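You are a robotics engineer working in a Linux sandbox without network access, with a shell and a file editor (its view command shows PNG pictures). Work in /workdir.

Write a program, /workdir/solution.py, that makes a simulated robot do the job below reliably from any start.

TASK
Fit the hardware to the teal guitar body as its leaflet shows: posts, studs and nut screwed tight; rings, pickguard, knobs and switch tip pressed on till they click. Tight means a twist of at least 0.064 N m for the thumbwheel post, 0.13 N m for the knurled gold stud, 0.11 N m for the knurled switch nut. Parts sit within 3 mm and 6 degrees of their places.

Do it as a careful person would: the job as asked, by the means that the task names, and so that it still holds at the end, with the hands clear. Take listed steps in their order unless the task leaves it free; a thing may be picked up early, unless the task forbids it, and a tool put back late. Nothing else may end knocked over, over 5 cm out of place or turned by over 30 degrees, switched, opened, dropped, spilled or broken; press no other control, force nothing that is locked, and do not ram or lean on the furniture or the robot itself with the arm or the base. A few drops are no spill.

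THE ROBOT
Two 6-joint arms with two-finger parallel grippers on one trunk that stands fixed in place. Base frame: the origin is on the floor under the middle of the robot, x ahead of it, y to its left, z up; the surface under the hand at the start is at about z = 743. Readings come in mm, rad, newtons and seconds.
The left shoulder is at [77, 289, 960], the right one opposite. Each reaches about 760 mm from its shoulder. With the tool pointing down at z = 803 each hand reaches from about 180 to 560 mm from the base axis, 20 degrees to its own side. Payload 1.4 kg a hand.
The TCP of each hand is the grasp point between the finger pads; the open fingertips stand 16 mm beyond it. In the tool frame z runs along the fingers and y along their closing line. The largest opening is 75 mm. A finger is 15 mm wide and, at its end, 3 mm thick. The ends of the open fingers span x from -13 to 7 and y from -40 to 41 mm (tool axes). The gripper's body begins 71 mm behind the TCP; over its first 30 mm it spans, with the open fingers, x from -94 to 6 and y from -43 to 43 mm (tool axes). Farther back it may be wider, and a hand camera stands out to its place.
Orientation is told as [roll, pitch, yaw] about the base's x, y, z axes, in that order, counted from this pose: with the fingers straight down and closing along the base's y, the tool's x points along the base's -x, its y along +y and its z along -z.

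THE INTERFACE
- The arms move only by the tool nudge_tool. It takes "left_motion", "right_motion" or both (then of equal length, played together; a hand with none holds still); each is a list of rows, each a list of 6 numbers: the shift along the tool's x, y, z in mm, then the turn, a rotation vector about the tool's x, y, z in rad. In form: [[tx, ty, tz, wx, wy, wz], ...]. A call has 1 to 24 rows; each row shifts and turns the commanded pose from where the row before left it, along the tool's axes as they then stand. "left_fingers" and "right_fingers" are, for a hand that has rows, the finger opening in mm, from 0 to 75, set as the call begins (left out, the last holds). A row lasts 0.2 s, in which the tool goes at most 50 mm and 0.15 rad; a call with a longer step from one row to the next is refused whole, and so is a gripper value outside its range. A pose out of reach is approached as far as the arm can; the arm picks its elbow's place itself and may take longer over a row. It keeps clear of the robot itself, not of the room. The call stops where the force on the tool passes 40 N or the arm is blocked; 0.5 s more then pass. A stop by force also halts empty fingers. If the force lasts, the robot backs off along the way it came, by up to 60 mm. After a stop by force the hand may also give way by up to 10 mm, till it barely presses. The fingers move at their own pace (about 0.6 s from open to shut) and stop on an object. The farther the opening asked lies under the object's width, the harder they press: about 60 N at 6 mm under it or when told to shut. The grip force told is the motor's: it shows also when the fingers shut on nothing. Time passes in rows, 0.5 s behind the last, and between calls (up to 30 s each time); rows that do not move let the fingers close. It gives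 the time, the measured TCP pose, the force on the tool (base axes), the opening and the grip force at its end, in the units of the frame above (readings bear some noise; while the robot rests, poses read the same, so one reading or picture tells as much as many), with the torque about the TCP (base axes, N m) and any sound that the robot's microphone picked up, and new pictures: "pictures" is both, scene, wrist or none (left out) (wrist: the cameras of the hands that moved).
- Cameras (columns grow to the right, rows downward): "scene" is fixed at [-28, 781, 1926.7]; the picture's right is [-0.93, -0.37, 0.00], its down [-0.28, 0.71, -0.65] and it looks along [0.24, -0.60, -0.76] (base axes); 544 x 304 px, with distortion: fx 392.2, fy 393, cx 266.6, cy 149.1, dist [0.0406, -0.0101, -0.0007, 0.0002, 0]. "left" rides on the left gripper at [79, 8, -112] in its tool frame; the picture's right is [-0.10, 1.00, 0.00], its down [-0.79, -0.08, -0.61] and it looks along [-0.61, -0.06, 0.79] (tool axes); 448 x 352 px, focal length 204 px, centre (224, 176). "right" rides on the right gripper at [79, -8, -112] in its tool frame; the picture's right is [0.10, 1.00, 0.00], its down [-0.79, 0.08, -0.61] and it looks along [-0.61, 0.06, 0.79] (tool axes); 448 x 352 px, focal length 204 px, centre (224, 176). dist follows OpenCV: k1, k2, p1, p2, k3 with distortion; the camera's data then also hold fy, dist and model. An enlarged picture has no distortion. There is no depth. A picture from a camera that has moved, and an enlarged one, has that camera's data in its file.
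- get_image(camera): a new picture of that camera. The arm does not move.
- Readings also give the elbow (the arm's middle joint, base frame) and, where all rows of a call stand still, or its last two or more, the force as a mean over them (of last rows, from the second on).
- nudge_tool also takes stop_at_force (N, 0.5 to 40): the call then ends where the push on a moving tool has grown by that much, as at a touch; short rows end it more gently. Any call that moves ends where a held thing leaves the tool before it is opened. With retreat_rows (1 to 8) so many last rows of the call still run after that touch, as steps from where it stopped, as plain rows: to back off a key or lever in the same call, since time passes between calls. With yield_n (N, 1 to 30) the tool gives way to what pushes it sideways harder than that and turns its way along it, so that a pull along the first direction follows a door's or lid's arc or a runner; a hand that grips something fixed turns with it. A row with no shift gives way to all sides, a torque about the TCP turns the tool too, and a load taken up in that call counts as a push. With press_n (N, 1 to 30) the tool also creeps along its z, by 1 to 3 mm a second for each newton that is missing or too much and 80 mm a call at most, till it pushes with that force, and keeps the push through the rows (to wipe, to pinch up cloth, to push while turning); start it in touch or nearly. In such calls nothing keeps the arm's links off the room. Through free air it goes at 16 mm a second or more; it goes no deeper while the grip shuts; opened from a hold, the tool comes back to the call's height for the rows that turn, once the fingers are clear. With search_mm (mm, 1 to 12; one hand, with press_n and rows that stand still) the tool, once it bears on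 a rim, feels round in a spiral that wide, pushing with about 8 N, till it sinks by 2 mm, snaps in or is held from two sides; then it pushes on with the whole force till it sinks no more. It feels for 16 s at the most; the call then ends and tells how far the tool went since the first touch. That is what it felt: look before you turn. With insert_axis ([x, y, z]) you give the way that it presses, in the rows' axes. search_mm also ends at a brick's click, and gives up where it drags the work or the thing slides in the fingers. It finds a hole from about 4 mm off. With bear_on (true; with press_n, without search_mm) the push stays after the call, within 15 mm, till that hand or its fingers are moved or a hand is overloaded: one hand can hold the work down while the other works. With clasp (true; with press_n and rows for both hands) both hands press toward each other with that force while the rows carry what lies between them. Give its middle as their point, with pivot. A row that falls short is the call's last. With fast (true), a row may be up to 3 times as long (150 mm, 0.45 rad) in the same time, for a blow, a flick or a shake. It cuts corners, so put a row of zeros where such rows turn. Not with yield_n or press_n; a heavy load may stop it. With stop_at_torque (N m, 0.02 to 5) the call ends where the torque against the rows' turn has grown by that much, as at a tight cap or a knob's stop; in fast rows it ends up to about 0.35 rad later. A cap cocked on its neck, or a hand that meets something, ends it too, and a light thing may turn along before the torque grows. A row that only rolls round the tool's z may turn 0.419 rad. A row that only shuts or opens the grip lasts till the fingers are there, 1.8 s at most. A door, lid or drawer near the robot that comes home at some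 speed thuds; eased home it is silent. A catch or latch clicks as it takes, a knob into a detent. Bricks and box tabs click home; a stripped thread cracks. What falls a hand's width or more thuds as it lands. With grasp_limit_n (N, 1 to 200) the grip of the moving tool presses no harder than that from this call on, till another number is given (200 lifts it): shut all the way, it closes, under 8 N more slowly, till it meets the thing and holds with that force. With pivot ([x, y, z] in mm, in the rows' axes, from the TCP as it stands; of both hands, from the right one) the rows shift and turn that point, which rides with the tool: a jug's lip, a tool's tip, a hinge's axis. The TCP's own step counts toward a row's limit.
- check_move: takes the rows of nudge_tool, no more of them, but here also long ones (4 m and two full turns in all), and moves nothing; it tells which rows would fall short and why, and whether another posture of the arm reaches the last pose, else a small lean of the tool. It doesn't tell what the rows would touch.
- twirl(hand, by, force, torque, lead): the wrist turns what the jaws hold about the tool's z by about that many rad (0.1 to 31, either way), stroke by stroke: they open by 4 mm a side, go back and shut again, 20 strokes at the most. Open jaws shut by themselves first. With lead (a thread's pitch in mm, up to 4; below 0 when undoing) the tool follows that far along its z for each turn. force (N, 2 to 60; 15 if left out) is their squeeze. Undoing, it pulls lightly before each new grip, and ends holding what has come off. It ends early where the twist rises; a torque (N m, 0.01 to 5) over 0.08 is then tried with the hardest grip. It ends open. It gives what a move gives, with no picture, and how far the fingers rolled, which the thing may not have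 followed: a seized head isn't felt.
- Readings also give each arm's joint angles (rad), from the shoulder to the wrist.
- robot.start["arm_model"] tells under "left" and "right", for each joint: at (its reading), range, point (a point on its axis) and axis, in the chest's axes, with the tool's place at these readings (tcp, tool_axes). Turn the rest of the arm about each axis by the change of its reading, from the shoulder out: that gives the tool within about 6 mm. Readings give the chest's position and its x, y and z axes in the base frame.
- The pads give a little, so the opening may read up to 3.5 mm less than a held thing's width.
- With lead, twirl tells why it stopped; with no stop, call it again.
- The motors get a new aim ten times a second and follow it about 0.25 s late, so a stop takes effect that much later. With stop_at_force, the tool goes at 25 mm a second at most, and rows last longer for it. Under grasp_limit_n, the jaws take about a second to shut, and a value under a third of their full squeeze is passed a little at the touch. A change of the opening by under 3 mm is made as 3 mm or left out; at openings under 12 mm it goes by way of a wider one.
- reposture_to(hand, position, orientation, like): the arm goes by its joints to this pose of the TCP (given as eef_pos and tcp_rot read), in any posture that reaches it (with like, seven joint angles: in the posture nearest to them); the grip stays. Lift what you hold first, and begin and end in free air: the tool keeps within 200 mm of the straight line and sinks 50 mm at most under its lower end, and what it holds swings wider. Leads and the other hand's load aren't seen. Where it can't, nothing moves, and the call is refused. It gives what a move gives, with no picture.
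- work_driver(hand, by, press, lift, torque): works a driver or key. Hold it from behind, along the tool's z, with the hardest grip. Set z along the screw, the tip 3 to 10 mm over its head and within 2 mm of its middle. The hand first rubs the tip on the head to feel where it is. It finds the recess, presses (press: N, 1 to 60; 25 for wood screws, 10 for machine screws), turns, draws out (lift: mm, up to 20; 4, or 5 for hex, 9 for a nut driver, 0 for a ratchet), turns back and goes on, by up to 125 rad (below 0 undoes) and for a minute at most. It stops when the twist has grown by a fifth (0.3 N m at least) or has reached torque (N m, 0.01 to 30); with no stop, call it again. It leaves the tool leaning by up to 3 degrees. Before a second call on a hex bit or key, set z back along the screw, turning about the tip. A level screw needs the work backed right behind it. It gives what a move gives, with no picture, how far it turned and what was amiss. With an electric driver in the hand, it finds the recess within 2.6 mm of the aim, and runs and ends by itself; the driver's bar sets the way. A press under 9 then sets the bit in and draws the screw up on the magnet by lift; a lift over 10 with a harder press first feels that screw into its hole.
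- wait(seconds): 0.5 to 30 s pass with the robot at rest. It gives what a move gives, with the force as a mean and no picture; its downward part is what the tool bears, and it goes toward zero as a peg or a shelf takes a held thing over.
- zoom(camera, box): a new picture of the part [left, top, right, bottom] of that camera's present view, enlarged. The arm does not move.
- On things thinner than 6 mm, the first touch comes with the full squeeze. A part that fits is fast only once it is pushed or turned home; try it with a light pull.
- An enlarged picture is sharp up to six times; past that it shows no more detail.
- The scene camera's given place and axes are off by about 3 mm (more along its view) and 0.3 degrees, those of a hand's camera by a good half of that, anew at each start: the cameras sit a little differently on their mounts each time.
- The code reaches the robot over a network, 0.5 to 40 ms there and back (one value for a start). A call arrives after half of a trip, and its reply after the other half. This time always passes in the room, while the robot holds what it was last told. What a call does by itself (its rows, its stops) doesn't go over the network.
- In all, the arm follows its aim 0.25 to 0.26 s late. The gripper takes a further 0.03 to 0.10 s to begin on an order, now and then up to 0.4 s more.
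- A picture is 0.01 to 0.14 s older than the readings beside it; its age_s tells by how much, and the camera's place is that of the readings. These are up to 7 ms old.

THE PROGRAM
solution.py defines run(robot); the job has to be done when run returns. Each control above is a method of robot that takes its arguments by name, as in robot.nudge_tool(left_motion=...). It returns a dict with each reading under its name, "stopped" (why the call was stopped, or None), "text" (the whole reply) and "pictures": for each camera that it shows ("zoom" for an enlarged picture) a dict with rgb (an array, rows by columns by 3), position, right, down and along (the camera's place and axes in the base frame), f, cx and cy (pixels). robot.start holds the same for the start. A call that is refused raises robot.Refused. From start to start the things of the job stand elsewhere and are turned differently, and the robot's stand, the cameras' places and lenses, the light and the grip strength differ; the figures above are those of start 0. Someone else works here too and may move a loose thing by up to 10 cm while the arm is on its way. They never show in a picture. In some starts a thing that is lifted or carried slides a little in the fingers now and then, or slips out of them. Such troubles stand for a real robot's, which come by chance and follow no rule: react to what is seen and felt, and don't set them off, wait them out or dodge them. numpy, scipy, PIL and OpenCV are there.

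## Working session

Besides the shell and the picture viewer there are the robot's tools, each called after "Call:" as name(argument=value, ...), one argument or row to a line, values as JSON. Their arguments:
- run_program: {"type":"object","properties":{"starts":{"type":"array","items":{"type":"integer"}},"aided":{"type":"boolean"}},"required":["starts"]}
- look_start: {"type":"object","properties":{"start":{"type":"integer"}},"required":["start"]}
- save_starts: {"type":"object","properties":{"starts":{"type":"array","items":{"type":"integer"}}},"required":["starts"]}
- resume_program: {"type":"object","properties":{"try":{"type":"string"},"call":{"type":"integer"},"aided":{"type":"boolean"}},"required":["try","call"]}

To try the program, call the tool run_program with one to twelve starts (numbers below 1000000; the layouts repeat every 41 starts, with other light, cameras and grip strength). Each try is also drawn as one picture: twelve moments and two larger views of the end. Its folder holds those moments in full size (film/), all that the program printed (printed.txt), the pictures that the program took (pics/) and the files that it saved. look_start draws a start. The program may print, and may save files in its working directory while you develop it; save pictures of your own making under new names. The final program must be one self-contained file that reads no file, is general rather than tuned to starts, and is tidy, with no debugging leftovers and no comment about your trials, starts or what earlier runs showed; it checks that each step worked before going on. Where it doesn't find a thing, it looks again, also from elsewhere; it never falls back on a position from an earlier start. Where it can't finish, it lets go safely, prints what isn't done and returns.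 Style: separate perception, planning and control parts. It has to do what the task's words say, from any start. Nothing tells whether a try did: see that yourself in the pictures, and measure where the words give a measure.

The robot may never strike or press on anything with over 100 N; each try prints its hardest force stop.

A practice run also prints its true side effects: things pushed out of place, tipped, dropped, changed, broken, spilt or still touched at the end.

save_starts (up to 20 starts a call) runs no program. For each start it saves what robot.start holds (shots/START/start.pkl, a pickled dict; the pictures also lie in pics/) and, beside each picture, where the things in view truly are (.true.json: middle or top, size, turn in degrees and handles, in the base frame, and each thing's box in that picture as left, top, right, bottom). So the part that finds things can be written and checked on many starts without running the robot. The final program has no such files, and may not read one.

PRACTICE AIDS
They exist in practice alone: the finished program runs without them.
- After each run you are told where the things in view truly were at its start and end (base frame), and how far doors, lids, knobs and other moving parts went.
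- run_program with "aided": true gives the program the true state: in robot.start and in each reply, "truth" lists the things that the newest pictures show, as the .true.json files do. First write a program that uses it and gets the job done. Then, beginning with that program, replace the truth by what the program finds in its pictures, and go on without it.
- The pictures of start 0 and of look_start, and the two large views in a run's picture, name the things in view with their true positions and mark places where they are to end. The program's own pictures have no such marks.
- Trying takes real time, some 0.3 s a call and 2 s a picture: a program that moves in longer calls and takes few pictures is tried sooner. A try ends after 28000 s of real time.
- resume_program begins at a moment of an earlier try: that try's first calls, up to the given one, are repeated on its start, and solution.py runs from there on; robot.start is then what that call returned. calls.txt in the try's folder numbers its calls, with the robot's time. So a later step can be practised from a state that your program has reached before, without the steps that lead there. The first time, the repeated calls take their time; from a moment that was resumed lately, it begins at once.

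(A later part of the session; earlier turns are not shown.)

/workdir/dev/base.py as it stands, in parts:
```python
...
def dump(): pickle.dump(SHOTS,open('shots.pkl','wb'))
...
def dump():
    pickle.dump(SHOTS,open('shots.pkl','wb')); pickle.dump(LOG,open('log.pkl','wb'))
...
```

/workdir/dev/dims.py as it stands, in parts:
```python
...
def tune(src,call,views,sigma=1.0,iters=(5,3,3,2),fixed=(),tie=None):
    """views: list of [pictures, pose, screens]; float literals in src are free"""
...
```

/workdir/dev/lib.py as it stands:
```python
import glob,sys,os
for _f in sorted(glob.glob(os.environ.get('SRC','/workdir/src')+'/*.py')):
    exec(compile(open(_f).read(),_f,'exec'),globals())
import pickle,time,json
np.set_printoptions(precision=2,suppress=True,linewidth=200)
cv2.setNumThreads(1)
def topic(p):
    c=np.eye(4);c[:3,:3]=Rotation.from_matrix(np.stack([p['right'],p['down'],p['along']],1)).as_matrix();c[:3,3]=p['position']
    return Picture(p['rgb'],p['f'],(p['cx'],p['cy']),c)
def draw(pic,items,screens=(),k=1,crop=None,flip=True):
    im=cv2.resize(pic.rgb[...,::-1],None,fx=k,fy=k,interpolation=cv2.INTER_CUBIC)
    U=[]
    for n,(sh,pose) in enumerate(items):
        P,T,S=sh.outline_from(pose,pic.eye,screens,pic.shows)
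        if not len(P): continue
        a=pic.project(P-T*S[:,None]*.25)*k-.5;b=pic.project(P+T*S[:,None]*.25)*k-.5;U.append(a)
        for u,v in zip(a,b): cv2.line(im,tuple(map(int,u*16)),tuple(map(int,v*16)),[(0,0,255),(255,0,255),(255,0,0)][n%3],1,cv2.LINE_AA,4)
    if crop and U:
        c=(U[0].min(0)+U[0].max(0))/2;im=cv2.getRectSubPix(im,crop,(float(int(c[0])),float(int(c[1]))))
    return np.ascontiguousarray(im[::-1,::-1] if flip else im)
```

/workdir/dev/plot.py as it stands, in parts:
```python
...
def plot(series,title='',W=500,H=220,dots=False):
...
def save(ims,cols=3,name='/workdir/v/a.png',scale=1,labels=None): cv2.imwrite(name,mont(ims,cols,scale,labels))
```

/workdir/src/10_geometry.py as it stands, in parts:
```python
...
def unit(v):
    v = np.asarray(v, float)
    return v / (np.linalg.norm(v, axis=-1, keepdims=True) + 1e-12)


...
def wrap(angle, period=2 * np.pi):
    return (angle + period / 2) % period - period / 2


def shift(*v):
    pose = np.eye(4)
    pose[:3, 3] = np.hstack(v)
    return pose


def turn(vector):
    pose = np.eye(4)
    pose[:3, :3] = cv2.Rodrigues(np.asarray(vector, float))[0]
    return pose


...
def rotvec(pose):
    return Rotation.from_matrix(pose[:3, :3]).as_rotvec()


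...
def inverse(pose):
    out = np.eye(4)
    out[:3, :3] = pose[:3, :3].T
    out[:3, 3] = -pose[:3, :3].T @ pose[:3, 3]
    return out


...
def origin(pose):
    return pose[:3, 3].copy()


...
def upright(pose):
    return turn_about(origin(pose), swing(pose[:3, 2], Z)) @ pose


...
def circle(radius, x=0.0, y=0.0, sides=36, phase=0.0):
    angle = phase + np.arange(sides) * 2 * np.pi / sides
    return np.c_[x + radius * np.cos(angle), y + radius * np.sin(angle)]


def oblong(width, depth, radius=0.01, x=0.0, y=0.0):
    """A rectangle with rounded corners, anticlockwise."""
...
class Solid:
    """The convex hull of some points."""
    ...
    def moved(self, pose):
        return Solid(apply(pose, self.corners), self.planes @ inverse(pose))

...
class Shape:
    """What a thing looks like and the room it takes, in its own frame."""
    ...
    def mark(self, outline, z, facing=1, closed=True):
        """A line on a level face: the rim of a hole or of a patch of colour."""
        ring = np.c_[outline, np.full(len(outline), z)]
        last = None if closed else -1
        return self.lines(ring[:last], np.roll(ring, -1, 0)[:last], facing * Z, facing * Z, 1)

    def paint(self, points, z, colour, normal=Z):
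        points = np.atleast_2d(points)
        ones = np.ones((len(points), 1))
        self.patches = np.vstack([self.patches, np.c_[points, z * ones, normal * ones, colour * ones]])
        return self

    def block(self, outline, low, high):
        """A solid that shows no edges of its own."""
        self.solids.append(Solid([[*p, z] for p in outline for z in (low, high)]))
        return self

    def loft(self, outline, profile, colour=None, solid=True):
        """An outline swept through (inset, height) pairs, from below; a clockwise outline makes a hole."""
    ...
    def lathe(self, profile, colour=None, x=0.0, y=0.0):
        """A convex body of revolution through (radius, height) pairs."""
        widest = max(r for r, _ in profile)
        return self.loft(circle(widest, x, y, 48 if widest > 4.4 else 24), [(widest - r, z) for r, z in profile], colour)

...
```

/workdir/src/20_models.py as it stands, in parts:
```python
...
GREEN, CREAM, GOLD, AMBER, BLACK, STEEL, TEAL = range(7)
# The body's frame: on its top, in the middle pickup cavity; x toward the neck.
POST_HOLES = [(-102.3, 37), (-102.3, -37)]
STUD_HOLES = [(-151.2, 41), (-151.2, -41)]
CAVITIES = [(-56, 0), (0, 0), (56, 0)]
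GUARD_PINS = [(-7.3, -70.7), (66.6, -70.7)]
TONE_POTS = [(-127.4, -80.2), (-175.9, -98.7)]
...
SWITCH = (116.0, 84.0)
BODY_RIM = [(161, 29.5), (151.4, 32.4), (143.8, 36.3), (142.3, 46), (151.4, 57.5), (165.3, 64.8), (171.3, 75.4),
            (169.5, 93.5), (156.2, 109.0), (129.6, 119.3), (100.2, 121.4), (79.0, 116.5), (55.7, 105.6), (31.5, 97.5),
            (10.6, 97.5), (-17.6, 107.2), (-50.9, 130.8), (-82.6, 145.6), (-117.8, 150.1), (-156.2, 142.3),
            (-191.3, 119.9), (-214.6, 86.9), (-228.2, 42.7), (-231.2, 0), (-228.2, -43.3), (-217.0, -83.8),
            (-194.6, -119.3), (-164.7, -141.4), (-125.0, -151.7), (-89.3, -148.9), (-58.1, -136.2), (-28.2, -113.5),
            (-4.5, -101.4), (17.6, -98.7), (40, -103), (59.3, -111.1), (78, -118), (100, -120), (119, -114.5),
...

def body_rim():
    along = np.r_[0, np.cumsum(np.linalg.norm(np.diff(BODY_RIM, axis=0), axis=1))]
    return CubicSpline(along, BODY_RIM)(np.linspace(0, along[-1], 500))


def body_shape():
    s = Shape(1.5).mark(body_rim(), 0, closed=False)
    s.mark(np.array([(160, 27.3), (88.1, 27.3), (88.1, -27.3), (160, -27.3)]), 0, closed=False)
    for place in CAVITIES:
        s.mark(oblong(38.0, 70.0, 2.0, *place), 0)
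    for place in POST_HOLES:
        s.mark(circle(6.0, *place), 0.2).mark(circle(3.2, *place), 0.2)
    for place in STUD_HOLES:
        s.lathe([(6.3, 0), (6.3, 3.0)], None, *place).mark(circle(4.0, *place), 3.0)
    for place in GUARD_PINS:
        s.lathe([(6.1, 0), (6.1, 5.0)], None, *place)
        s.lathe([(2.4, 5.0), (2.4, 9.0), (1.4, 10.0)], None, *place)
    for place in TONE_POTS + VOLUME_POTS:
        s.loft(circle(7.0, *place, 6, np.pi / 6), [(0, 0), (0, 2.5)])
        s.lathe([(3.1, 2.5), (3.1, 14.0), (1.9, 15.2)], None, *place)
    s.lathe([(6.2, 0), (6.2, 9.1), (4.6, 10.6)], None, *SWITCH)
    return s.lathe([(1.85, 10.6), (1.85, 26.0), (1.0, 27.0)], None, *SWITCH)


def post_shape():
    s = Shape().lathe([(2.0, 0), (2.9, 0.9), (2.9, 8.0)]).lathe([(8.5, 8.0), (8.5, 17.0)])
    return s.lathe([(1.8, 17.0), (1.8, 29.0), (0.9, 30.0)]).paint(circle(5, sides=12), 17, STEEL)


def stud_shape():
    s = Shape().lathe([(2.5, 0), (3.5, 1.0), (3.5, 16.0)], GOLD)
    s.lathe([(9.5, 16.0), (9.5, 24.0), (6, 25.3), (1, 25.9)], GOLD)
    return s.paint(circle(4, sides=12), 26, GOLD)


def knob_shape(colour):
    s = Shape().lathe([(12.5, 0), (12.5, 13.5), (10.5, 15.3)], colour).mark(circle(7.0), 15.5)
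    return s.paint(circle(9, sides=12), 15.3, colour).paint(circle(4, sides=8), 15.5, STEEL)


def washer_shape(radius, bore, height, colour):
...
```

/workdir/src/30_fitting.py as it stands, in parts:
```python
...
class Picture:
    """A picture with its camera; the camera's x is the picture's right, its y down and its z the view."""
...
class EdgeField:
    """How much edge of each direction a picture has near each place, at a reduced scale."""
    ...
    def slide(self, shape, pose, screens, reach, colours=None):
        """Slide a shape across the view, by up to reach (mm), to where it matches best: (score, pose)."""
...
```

```bash
cd /workdir; cat runs/009_start*/notes.txt; cat >> src/20_models.py <<'E'


def finger_solids(sign):
    levels = [(16.3, -4.8, 5, 1.8), (10, -11.5, 5, 3.1), (-12, -37, 5.8, 6.9), (-38, -72, 6.5, 18), (-56, -78, 7, 22)]
    rings = [[(x, y * sign, z) for x in (back, front) for y in (0, thick)] for z, back, front, thick in levels]
    return [Solid(sum(rings[:3], [])), Solid(sum(rings[2:], []))]


FINGERS = {sign: finger_solids(sign) for sign in (-1, 1)}
PALM = Solid([(x, y, z) for x in (-94, 8) for y in (-46, 46) for z in (-101, -54)])


def hand_solids(tool, opening):
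    return [s.moved(tool @ shift(0, sign * opening / 2, 0)) for sign in FINGERS for s in FINGERS[sign]] + [PALM.moved(tool)]
E
cd dev; cat > d2.py <<'E'
from dims import *; from plot import save
def tool(p):
    T=np.eye(4);T[:3,:3]=p['R'];T[:3,3]=p['p'];return T
body=body_shape();out={}
for st in (2,4):
    S=pickle.load(open(f'../runs/009_start{st}/shots.pkl','rb'));start,g=pickle.load(open(f'../runs/009_start{st}/start.pkl','rb'))
    for l in pickle.load(open(f'../runs/009_start{st}/log.pkl','rb')):
        if l['stopped']: print('stop',l['t'],l['p'],l['q'],l['cp'],l['F'])
    V=[];t=time.time()
    for i in range(0,len(S),2):
        pics=[topic(p) for p in S[i:i+2]];scr=hand_solids(tool(S[i]),75)
        both=Picture(np.hstack([p.rgb for p in pics]),pics[0].f,pics[0].centre,pics[0].camera)
        if S[i]['name']=='pose' or S[i]['name']!=S[i-1]['name'] and S[i-1]['name']=='pose':
            F=EdgeField(both,.15)
            C=sorted((F.slide(body,shift(g+Z*dz)@turn(Z*(y-np.pi/2)),scr,50) for y in np.arange(-.2,.21,.04) for dz in (-15,0,15)),key=lambda r:-r[0])[:3]
            s=max((fit(body,c[1],pics,scr,(30,.1),(30,20,12,6,3)) for c in C),key=lambda s:s.support)
        else: s=fit(body,s.pose,pics,scr,(30,.1),(12,6,3))
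        V.append([pics,s.pose,scr,S[i],s])
    print(time.time()-t,np.array([v[4].support for v in V if v[3]['name']=='pose']))
    out[st]=V
for V in out.values():
    for v in V:
        for p in v[0]: p.__dict__.pop('tones',0)
pickle.dump(out,open('V9.pkl','wb'))
E
python3 d2.py
```

```text
begin 1798076325.570125
end 1798076664.4679492
begin 1798076325.090222
end 1798076539.850699
stop 206.9 [415.9 -81.9 918.9] [0.82 1.27 0.   0.04 1.54 1.62 0.23] [360.08 -25.39 941.62] [-1.2  1.  -0.2]
stop 220.7 [ 383.2 -153.6  841.6] [0.95 1.44 0.   0.01 1.35 1.6  0.2 ] [317.71 -16.85 859.72] [-1.2  0.6 -1.3]
30.84830069541931 [0.76 0.69 0.87 0.76 0.76 0.66 0.76 0.73 0.76 0.77 0.9  0.83 0.86 0.86 0.71 0.85 0.72 0.79 0.76 0.82 0.37 0.82 0.82 0.87 0.81 0.74 0.56 0.69 0.41 0.77 0.71 0.81 0.67 0.75 0.3  0.73 0.72 0.65 0.67
 0.7  0.78 0.82 0.82 0.8  0.86 0.75 0.69 0.67 0.77 0.24 0.22 0.21]
30.82715368270874 [0.78 0.73 0.81 0.73 0.75 0.63 0.7  0.65 0.85 0.82 0.81 0.8  0.67 0.72 0.74 0.77 0.72 0.75 0.64 0.82 0.61 0.78 0.67 0.75 0.75 0.7  0.68 0.68 0.65 0.79 0.67 0.89 0.68 0.83 0.7  0.73 0.75 0.68 0.73
 0.73 0.86 0.87 0.76 0.65 0.72 0.72 0.74 0.7  0.69 0.72 0.87 0.75]
```

```bash
cd /workdir/dev; cat > d3.py <<'E'
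from dims import *; from plot import save
def tool(p):
    T=np.eye(4);T[:3,:3]=p['R'];T[:3,3]=p['p'];return T
out=pickle.load(open('V9.pkl','rb'));G=pickle.load(open('G8.pkl','rb'));G7=pickle.load(open('G7.pkl','rb'));C7=pickle.load(open('C7.pkl','rb'))
body=body_shape()
V=[v[:3] for v in out[4] if v[3]['name']=='pose' and v[4].support>.6][::2]
g0=shift(368.4,-129,785)@turn(-Z*np.pi/2)
for i in range(8):
    p=G7['g%d'%i];pic=topic(p);T=np.eye(4);T[:3,:3],T[:3,3]=C7[i];scr=hand_solids(tool(p),75)
    s=fit(body,pic.camera@inverse(T)@g0,[pic],scr,(30,.1),(12,6,3));V.append([[pic],s.pose,scr])
close=[]
for n in 'switch0 switch1 switch2 pin0 pin1 pot0 pot1 pot2 bush0 bush1 bush2'.split():
    f=topic(G['F'+n]);scr=hand_solids(tool(G[n]),75);F=EdgeField(f,.3)
    C=sorted((F.slide(body,shift(0,0,dz)@g0@turn(Z*y),scr,30) for y in (-.06,) for dz in (-10,0,10)),key=lambda r:-r[0])
    s=max((fit(body,c[1],[f],scr,(30,.1),(12,6,3)) for c in C),key=lambda s:s.support);print(n,round(s.support,2),end=' ')
    close.append([[topic(G[n]),f],s.pose,scr])
src=open('../src/20_models.py').read();src=src[src.index('POST_HOLES'):src.index('def post_shape')]
import lib
rim=np.array(BODY_RIM,float);nrm=unit(np.gradient(rim,axis=0))@[[0,-1],[1,0]];lib._rim=rim;lib._n=nrm
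src=src[:src.index('BODY_RIM')]+'BODY_RIM=_rim+_n*np.array([%s])[:,None]\n'%','.join('0.000%02d1'%i for i in range(len(rim)))+src[src.index('def body_rim'):]
src=src.replace('56, 0','56.0, 0').replace('41)','41.0)').replace('(66.6, -70.7)','(66.6, -70.6)')
x,b,new=tune(src,'body_shape()',V+close,iters=(8,6,4,3,3),fixed=('1.5',))
print({k:v for k,v in x.items() if not k.startswith('0.000')})
d=np.array([v for k,v in x.items() if k.startswith('0.000')]);print([tuple(r) for r in (rim+nrm*d[:,None]).round(1).tolist()])
sh=b();save([draw(v[0][0],[(sh,v[1])],v[2])[110:490,60:-60] for v in close[:11] if v is not close[1]],5)
E
time python3 d3.py
```

```text
switch0 0.87 switch1 0.78 switch2 0.82 pin0 0.75 pin1 0.82 pot0 0.78 pot1 0.81 pot2 0.73 bush0 0.79 bush1 0.82 bush2 0.74 {'102.3': 102.05, '151.2': 150.21, '41.0': 41.03, '56.0': 55.96, '7.3': 6.07, '70.7': 71.04, '66.6': 65.94, '70.6': 70.94, '127.4': 126.16, '80.2': 80.04, '175.9': 174.19, '98.7': 98.0, '75.0': 74.12, '98.4': 98.07, '120.8': 120.13, '127.0': 126.09, '116.0': 115.89, '84.0': 84.06, '27.3': 27.38, '88.1': 88.13, '38.0': 37.9, '70.0': 69.86, '2.0': 2.1, '6.0': 6.22, '0.2': 0.43, '3.2': 3.07, '6.3': 6.02, '3.0': 3.14, '4.0': 3.83, '6.1': 5.13, '5.0': 6.05, '2.4': 1.96, '9.0': 9.0, '1.4': 2.0, '10.0': 11.01, '7.0': 6.69, '2.5': 2.94, '3.1': 2.89, '14.0': 12.78, '1.9': 2.1, '15.2': 14.04, '6.2': 5.96, '9.1': 8.18, '4.6': 5.07, '10.6': 10.21, '1.85': 2.02, '26.0': 26.0, '1.0': 2.08, '27.0': 27.19}
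[(161.0, 29.6), (151.5, 32.7), (144.0, 36.4), (142.5, 45.9), (151.7, 57.1), (165.5, 64.6), (171.3, 75.4), (169.7, 93.6), (156.1, 108.9), (129.6, 119.2), (100.2, 121.4), (79.0, 116.5), (55.6, 105.9), (31.5, 97.8), (10.6, 97.7), (-17.5, 107.4), (-50.9, 130.8), (-82.6, 145.5), (-117.8, 150.0), (-156.2, 142.3), (-191.2, 119.8), (-214.5, 86.9), (-228.2, 42.7), (-231.1, 0.0), (-228.4, -43.3), (-217.0, -83.8), (-194.7, -119.4), (-164.8, -141.5), (-125.0, -151.9), (-89.3, -149.1), (-57.9, -136.5), (-27.9, -114.0), (-4.4, -101.8), (17.6, -99.1), (40.0, -103.1), (59.2, -111.4), (77.9, -118.4), (100.1, -120.7), (119.3, -114.9), (128.9, -98.8), (125.5, -82.5), (112.9, -66.7), (108.2, -55.2), (116.7, -40.6), (135.1, -33.6), (152.1, -32.9), (160.1, -30.2)]
real	0m25.943s
user	0m31.365s
sys	0m1.046s
```

View /workdir/v/a.png

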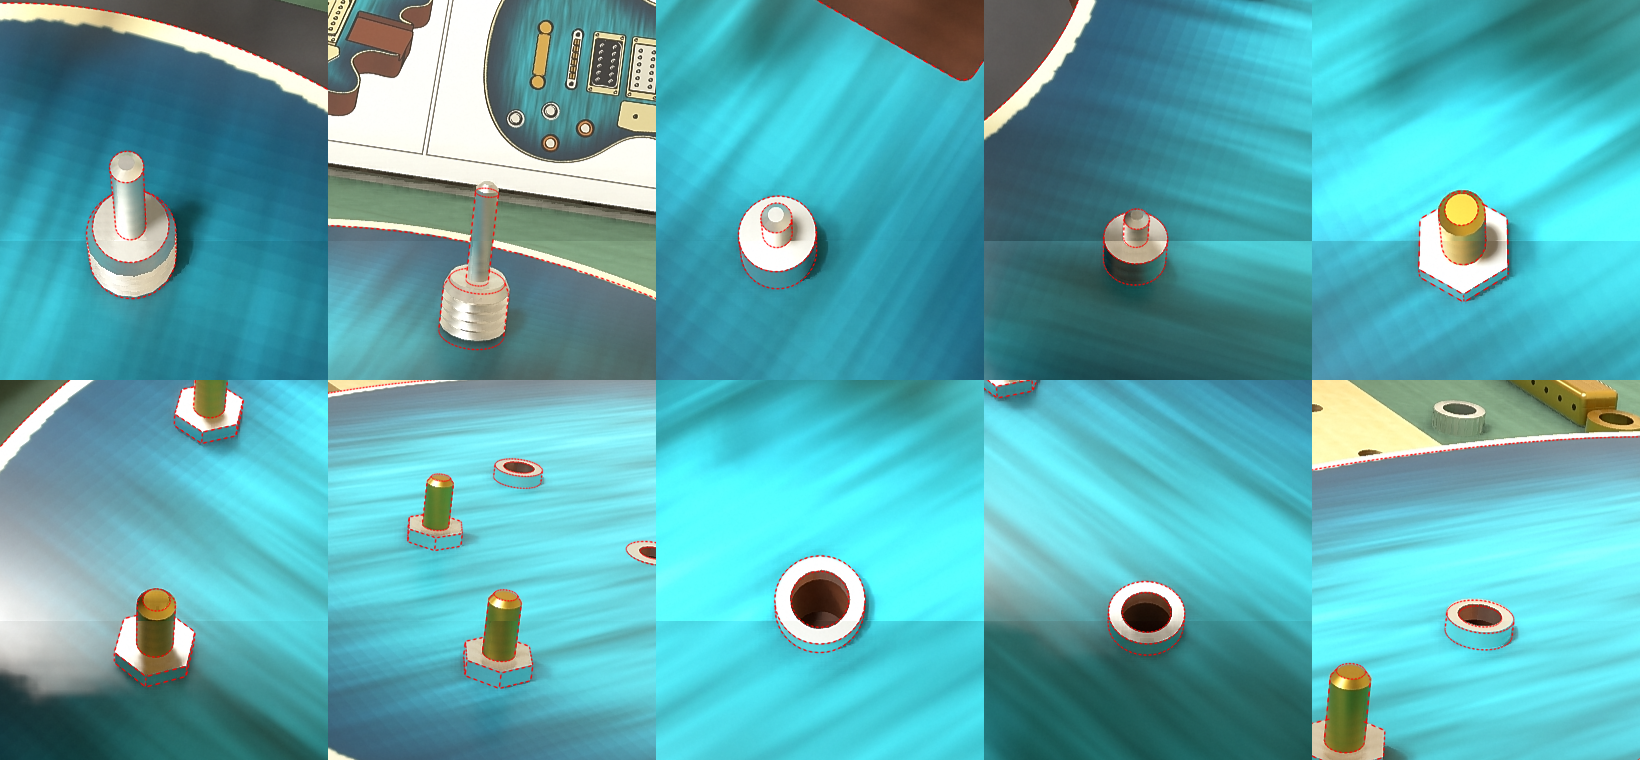

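```bash
cd /workdir; python3 - <<'E'
import re,textwrap
s=open('src/20_models.py').read()
rim="[(161.0, 29.6), (151.5, 32.7), (144.0, 36.4), (142.5, 45.9), (151.7, 57.1), (165.5, 64.6), (171.3, 75.4), (169.7, 93.6), (156.1, 108.9), (129.6, 119.2), (100.2, 121.4), (79.0, 116.5), (55.6, 105.9), (31.5, 97.8), (10.6, 97.7), (-17.5, 107.4), (-50.9, 130.8), (-82.6, 145.5), (-117.8, 150.0), (-156.1, 142.3), (-191.1, 119.8), (-214.4, 86.9), (-228.1, 42.7), (-231.0, 0.0), (-228.3, -43.3), (-216.9, -83.8), (-194.6, -119.4), (-164.7, -141.5), (-125.0, -151.9), (-89.3, -149.1), (-57.9, -136.5), (-27.9, -114.0), (-4.4, -101.8), (17.6, -99.1), (40.0, -103.1), (59.2, -111.4), (77.9, -118.4), (100.1, -120.7), (119.3, -114.9), (128.9, -98.8), (125.5, -82.5), (112.9, -66.7), (108.2, -55.2), (116.7, -40.6), (135.1, -33.6), (152.1, -32.9), (160.1, -30.2)]"
rim='\n'.join(textwrap.wrap(re.sub(r'(\d), ',r'\1,~',rim),119,initial_indent='BODY_RIM = ',subsequent_indent=' '*12)).replace('~',' ')
a=s.index('POST_HOLES');b=s.index('def finger_solids')
new='''POST_HOLES = [(-102, 37), (-102, -37)]
STUD_HOLES = [(-150, 41), (-150, -41)]
CAVITIES = [(-56, 0), (0, 0), (56, 0)]
GUARD_PINS = [(-6, -71), (66, -71)]
TONE_POTS = [(-126, -80), (-174, -98)]
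VOLUME_POTS = [(-74, -98), (-120, -126)]
SWITCH = (116, 84)
'''+rim+'''


def body_rim():
    along = np.r_[0, np.cumsum(np.linalg.norm(np.diff(BODY_RIM, axis=0), axis=1))]
    return CubicSpline(along, BODY_RIM)(np.linspace(0, along[-1], 500))


def body_shape():
    s = Shape(1.5).mark(body_rim(), 0, closed=False)
    s.mark(np.array([(160, 27.4), (88.1, 27.4), (88.1, -27.4), (160, -27.4)]), 0, closed=False)
    for place in CAVITIES:
        s.mark(oblong(37.9, 69.9, 2.1, *place), 0)
    for place in POST_HOLES:
        s.mark(circle(6.1, *place), 0.4).mark(circle(3.15, *place), 0.4)
    for place in STUD_HOLES:
        s.lathe([(5.95, 0), (5.95, 3.05)], None, *place).mark(circle(3.9, *place), 3.05)
    for place in GUARD_PINS:
        s.lathe([(5.05, 0), (5.05, 6.0)], None, *place)
        s.lathe([(1.95, 6.0), (1.95, 11.0), (1.0, 12.0)], None, *place)
    for place in TONE_POTS + VOLUME_POTS:
        s.loft(circle(6.6, *place, 6, np.pi / 6), [(0, 0), (0, 3.0)])
        s.lathe([(2.9, 3.0), (2.9, 12.9), (2.0, 14.0)], None, *place)
    s.lathe([(5.96, 0), (5.96, 8.2), (5.0, 10.1)], None, *SWITCH)
    return s.lathe([(2.0, 10.1), (2.0, 27.1), (1.0, 28.1)], None, *SWITCH)


def post_shape():
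    s = Shape().lathe([(1.95, 0), (2.95, 1.05), (2.95, 9.0)]).lathe([(8.58, 9.0), (8.58, 17.0)])
    return s.lathe([(2.0, 17.0), (2.0, 28.8), (1.0, 30.0)]).paint(circle(5, sides=12), 17, STEEL)


def stud_shape():
    s = Shape().lathe([(2.4, 0), (3.3, 0.9), (3.3, 16.5)], GOLD)
    s.lathe([(9.25, 16.5), (9.25, 24.0), (6, 25.2), (1, 25.9)], GOLD)
    return s.paint(circle(4, sides=12), 26, GOLD)


def knob_shape(colour):
    s = Shape().lathe([(12.5, 0), (12.5, 13.9), (10.95, 15.45)], colour).mark(circle(7.1), 15.7)
    return s.paint(circle(9, sides=12), 15.45, colour).paint(circle(4, sides=8), 15.7, STEEL)


def washer_shape(radius, bore, height, colour):
    s = Shape().lathe([(radius, 0), (radius, height)]).mark(circle(bore), height).mark(circle(bore), 0, -1)
    return s.paint(circle((radius + bore) / 2, sides=16), height, colour)


def nut_shape():
    return washer_shape(9.15, 5.9, 6.55, STEEL)


def plate_shape():
    return washer_shape(17, 6.36, 3.0, CREAM)


def tip_shape():
    s = Shape().lathe([(5.05, 0), (5.05, 14.2), (4.5, 16.3), (2.9, 18.0)], CREAM)
    return s.paint(circle(1, sides=4), 18.0, CREAM)


def tailpiece_shape():
    s = Shape().loft(oblong(17.0, 60.0, 2), [(0, 0), (0, 11.0), (0.3, 12.2), (1.1, 13.1), (2.4, 13.5)], GOLD)
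    for y in (-41, 41):
        s.lathe([(11, 0), (11, 7.0)], None, 0, y).mark(circle(6.3, 0, y), 7.0).paint(circle(9, 0, y, 6), 7.0, GOLD)
    return s.paint([(0, y) for y in range(-24, 25, 6)], 13.5, GOLD)


def bridge_shape():
    s = Shape().loft(oblong(14.0, 88.1, 6.85), [(0, 0), (0, 9.0)])
    for y in (-37, 37):
        s.mark(circle(2.35, 0, y, 24), 9.0).paint(circle(5, 0, y, 6), 9.0, STEEL)
    return s.block(oblong(3, 58), 9.0, 12).paint([(0, y) for y in (-26, -16, -5, 5, 16, 26)], 12, GOLD)


def humbucker_shape(colour):
    s = Shape(1.5).loft(oblong(36.9, 68.9, 3.0), [(0, 0), (0, 2.0)])
    if colour == STEEL:
        s.loft(oblong(37.0, 69.0, 2.6), [(0, 3.2), (0, 20.6), (0.3, 21.6), (1.0, 22.3), (2.1, 22.6)])
    else:
        s.loft(oblong(35.0, 67.0, 6.0), [(0, 2.0), (0, 20.0)], BLACK)
        for x in (-9.45, 9.45):
            s.loft(oblong(18.2, 68.8, 8.2, x), [(0, 20.0), (0, 22.6)])
    for x in (-9.5, 9.5):
        for k in range(-5, 6, 2):
            s.mark(circle(2.5, x, k * 5.08, 12), 23)
        s.paint([(x, k * 5.08) for k in range(-4, 5, 2)] * 2, 22.6, colour)
    return s


def ring_shape():
    s = Shape(1.5).loft(oblong(46.05, 90, 3.1), [(0, 0), (0, 8.0)], solid=False)
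    s.loft(oblong(38.0, 70.0, 2.0)[::-1], [(0, 0), (0, 8.0)], solid=False)
    for sign in (-1, 1):
        s.block(oblong(4, 86, x=21 * sign), 0, 8.0).block(oblong(42, 10, y=40 * sign), 0, 8.0)
        s.paint([(21 * sign, y) for y in range(-30, 31, 12)] + [(x, 40 * sign) for x in (-10, 0, 10)], 8.0, CREAM)
    return s


def pickguard_shape():
    rim = np.array([(-60.13, -15.98), (-56.97, -18.74), (-34.39, -22.01), (43.6, -13.88), (46.99, -11.13),
                    (59.45, 8.25), (56.02, 17.69), (53.2, 19.66), (-55.43, 19.66), (-58.46, 16.15)])
    s = Shape(1.5).mark(rim, 3).block(rim, 0, 3)
    for x in (-36, 36):
        s.mark(circle(2.35, x, 0, 24), 3)
    return s.paint([(x, y) for x in range(-48, 50, 19) for y in (-8, 12)], 3, CREAM)


'''
open('src/20_models.py','w').write(s[:a]+new+s[b:])
E
cd dev; cat > d4.py <<'E'
from dims import *; from plot import *; from base import Kin,q6
out=pickle.load(open('V9.pkl','rb'));body=body_shape();D={}
for st,V in out.items():
    start,g=pickle.load(open(f'../runs/009_start{st}/start.pkl','rb'))
    for side in ('left','right'):
        k=Kin(start,side)
        def fk(q):
            T=np.eye(4);T[:3,3],T[:3,:3]=k.fk(q);return T
        W=[v for v in V if v[3]['cam']==side and v[4].support>.55]
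        Ms=np.array([inverse(fk(q6(v[3]['q'])))@v[0][0].camera for v in W]);M=Ms.mean(0);M[:3,:3]=Rotation.from_matrix(M[:3,:3]).as_matrix()
        M0=inverse(fk(k.at))@topic(start['pictures'][side]).camera
        R=[]
        for v in W:
            s=fit(body,v[1],v[0],v[2],(30,.1),(5,3));T=v[0][0].camera@inverse(M);q=k.ik(origin(T),T[:3,:3],q6(v[3]['q']))
            if q is None: continue
            R.append(dict(name=v[3]['name'],q=q,qr=q6(v[3]['q']),cg=inverse(v[0][0].camera)@s.pose,sp=s.spread,qc=k.ik(v[3]['cp'],v[3]['cR'],q),cp=v[3]['cp'],cR=v[3]['cR'],ep=v[3]['p']-origin(T)))
        print(st,side,origin(M),origin(M0),rotvec(inverse(M)@M0)*1e3,'q noise',np.std([r['q']-r['qr'] for r in R],0)*1e3,'eef',np.std([r['ep'] for r in R],0),'spread',np.median([r['sp'] for r in R],0)*[1,1,1,1e3,1e3,1e3])
        D[st,side]=(start,M,R)
pickle.dump(D,open('D9.pkl','wb'))
E
python3 d4.py; cat > d5.py <<'E'
from lib import *; from plot import *; from base import Kin,q6
D=pickle.load(open('D9.pkl','rb'));ims=[]
for key,(start,M,R) in D.items():
    k=Kin(start,key[1])
    def fk(q):
        T=np.eye(4);T[:3,3],T[:3,:3]=k.fk(q);return T
    def grav(q):
        p,Rr,J,P,A=k.fk(q,True)
        coms=[(P[1]+P[2])/2,(P[2]+P[3])/2,(P[3]+P[4])/2,P[5],P[5]+Rr[:,2]*40];m=[1.3,.95,.46,.36,.7]
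        return np.array([sum(A[j]@np.cross(c-P[j],[0,0,-9.81*mm])/1e3 for i,(c,mm) in enumerate(zip(coms,m)) if i+1>=j) for j in range(6)])
    for r in R: r['g']=grav(r['q'])
    Pp=[r for r in R if r['name']=='pose'];G0=upright(fk(Pp[0]['q'])@M@Pp[0]['cg'])
    def res(x,RR):
        G=shift(x[:3])@G0@turn(Z*x[3]);Mm=shift(x[10:13])@turn(x[13:16])@M;o=[]
        for r in RR:
            T=fk(r['q']+x[4:10]+np.r_[0,x[16:21]]*r['g']);Tt=G@inverse(r['cg'])@inverse(Mm)
            o.append(np.r_[origin(Tt)-origin(T),200*rotvec(Tt@inverse(T))])
        return np.array(o)
    for name,sg in (('off',[1e-5,1e-6,.05]),('off+rot',[.05,1e-6,.05]),('off+sag',[.003,.02,.05]),('all',[.05,.02,.05])):
        sig=np.r_[50,50,50,1,[sg[2]]*6,[1.5]*3,[sg[0]]*3,[sg[1]]*5]
        r=least_squares(lambda x:np.r_[res(x*sig,Pp).ravel(),x*.3],np.zeros(21),loss='soft_l1',f_scale=1);x=r.x*sig
        print(key,name,res(x,Pp).std(0),'G',origin(G0)+x[:3],'off',x[4:10]*1e3,'m',x[10:13],x[13:16]*1e3,'sag',x[16:]*1e3)
    E=res(x,R);dq=np.array([np.linalg.solve(k.fk(r['q'],True)[2],e/[1,1,1,200,200,200]) for r,e in zip(R,E)])*1e3
    if key==(4,'right') or key==(2,'right'):
        for j in range(6):
            I=[i for i,r in enumerate(R) if r['name'][0]=='j']
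            ims.append(plot([dq[I,j]-dq[I,j].mean(),[(R[i]['q'][j]-R[I[-1]]['qc'][j])*100 for i in I]],'%s J%d true-read, q/10'%(key,j),H=170))
    for d in ('dither0','dither1'):
        e=np.array([r['q']-r['qc'] for r in R if r['name']==d and r['qc'] is not None])*1e3
        if len(e): print(d,e.mean(0),e.std(0))
save(ims)
E
python3 d5.py
```

```text
2 left [  78.52    7.45 -111.7 ] [  78.73    6.96 -111.57] [ 1.31 -0.38  0.23] q noise [1.04 4.65 9.09 4.87 0.82 1.03] eef [0.39 0.29 0.49] spread [0.04 0.04 0.06 0.61 0.74 0.41]
2 right [  78.18   -8.81 -113.35] [  77.72   -8.5  -113.29] [ 0.16 -0.62 -0.46] q noise [1.42 1.92 2.24 1.2  0.86 1.48] eef [0.44 0.38 0.21] spread [0.02 0.03 0.03 0.42 0.63 0.15]
4 left [  79.56    8.   -112.05] [  79.16    8.17 -111.77] [ 0.11 -0.58 -0.22] q noise [0.94 1.35 1.53 1.11 0.76 1.06] eef [0.32 0.32 0.29] spread [0.04 0.04 0.05 0.38 0.53 0.41]
4 right [  79.3    -6.69 -113.29] [  79.8    -6.82 -113.22] [-0.   -0.08 -0.39] q noise [1.03 1.73 2.68 1.25 0.63 0.99] eef [0.39 0.42 0.21] spread [0.02 0.03 0.04 0.48 0.74 0.17]
(2, 'left') off [1.7  1.37 2.35 1.85 1.98 1.4 ] G [ 376.53 -221.08  784.74] off [-26.98  12.05  -3.48  32.67  -9.46 -24.15] m [ 1.77 -0.73  1.46] [0. 0. 0.] sag [0. 0. 0. 0. 0.]
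(2, 'left') off+rot [1.72 1.36 2.37 1.88 1.94 1.4 ] G [ 368.31 -226.06  784.74] off [-11.13  11.9   -3.53  32.43  -8.62  -3.  ] m [1.8  0.22 1.56] [ 1.07  0.99 21.84] sag [ 0.  0.  0. -0.  0.]
(2, 'left') off+sag [1.55 1.48 2.35 1.8  2.02 1.39] G [ 406.58 -200.57  786.43] off [-86.55  -1.5    5.59  34.17  -9.2  -24.38] m [ 1.73 -0.6   2.82] [ 0.08 -0.49  0.31] sag [ 0.56 -1.6   9.55  8.18 -0.  ]
(2, 'left') all [1.56 1.48 2.35 1.81 2.01 1.39] G [ 404.96 -201.72  786.36] off [-83.33  -1.39   5.57  34.02  -9.22  -3.97] m [1.74 0.32 2.84] [ 0.13 -0.51 20.88] sag [ 0.55 -1.59  9.54  8.14 -0.  ]
(2, 'right') off [1.07 1.84 1.56 2.08 0.89 1.18] G [ 367.34 -215.62  784.41] off [ 32.57  -6.85  30.77 -34.75  -7.04 -27.24] m [ 1.72 -1.59 -7.69] [0. 0. 0.] sag [ 0.  0.  0. -0.  0.]
(2, 'right') off+rot [1.06 1.83 1.55 2.09 0.8  1.19] G [ 367.9  -218.03  784.45] off [ 24.29  -6.99  31.17 -35.02  -8.26 -61.29] m [ 1.76 -0.06 -7.8 ] [ 2.19  0.36 34.71] sag [ 0.  0.  0. -0.  0.]
(2, 'right') off+sag [1.02 1.53 1.41 2.08 0.8  1.19] G [ 364.82 -213.89  785.24] off [ 40.17 -27.57  55.77 -26.43  -7.76 -24.96] m [ 1.86 -1.67 -5.3 ] [ 2.59 -0.45  0.43] sag [ 1.45 -5.16 16.74  6.7   0.  ]
(2, 'right') all [1.01 1.53 1.41 2.08 0.8  1.19] G [ 364.89 -214.16  785.24] off [ 39.25 -27.63  55.62 -26.37  -7.81 -54.79] m [ 1.89 -0.31 -5.3 ] [ 2.68 -0.45 30.32] sag [ 1.46 -5.13 16.7   6.77  0.01]
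(4, 'left') off [0.99 0.74 1.03 1.12 0.78 0.78] G [ 424.07 -174.84  780.95] off [  4.    -0.1   15.4  -35.01  17.79 -36.06] m [ 0.27 -3.12  1.26] [ 0. -0.  0.] sag [ 0.  0.  0. -0.  0.]
(4, 'left') off+rot [1.02 0.72 1.05 1.1  0.76 0.77] G [ 412.38 -183.44  780.76] off [ 28.34   0.21  15.4  -34.88  18.89  13.73] m [ 0.41 -0.95  1.28] [ 1.88  0.01 50.36] sag [ 0.  0.  0. -0.  0.]
(4, 'left') off+sag [0.96 0.74 1.1  1.11 0.71 0.78] G [ 418.3  -179.57  780.3 ] off [ 16.78  -1.17  -2.19 -35.65  18.54 -35.64] m [ 0.28 -3.04  1.97] [ 1.19 -0.37  0.69] sag [0.18 2.97 3.21 1.65 0.  ]
(4, 'left') all [0.96 0.74 1.1  1.1  0.71 0.77] G [ 417.56 -180.12  780.25] off [ 18.29  -1.1   -2.26 -35.74  18.56  15.46] m [ 0.39 -0.79  1.97] [ 1.28 -0.35 51.88] sag [ 0.18  2.99  3.18  1.51 -0.01]
dither0 [-1.64  1.28  1.94  3.51 -0.81  3.66] [0.52 1.54 3.71 3.54 1.88 1.55]
dither1 [-1.67  1.91  1.05  4.05  0.36  4.88] [1.56 4.78 3.39 2.63 1.63 1.67]
(4, 'right') off [1.82 1.92 1.29 2.36 1.74 1.18] G [ 387.73 -123.19  786.48] off [153.78  -4.7   30.79  -0.27   8.1   -4.67] m [-1.25 -0.28 -2.16] [-0. -0.  0.] sag [ 0. -0.  0. -0.  0.]
(4, 'right') off+rot [1.8  1.91 1.31 2.31 1.66 1.16] G [ 380.91 -111.24  786.54] off [190.99  -3.99  29.44   1.91   8.81 -28.54] m [-1.33  0.72 -2.12] [-2.12 -3.28 22.49] sag [ 0. -0.  0. -0.  0.]
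(4, 'right') off+sag [1.7  1.63 1.16 2.31 1.73 1.17] G [ 386.91 -127.65  793.33] off [144.79 -37.2   57.57  21.99   7.44  -5.91] m [-1.33 -0.25 -1.48] [-0.51 -2.75  0.3 ] sag [ 1.88 -6.72 13.22 -8.39  0.01]
(4, 'right') all [1.69 1.63 1.15 2.3  1.73 1.16] G [ 387.33 -128.44  793.3 ] off [142.39 -37.13  57.48  22.08   7.42 -26.26] m [-1.33  0.62 -1.45] [-0.47 -2.89 20.69] sag [ 1.88 -6.72 13.3  -8.1   0.01]
```

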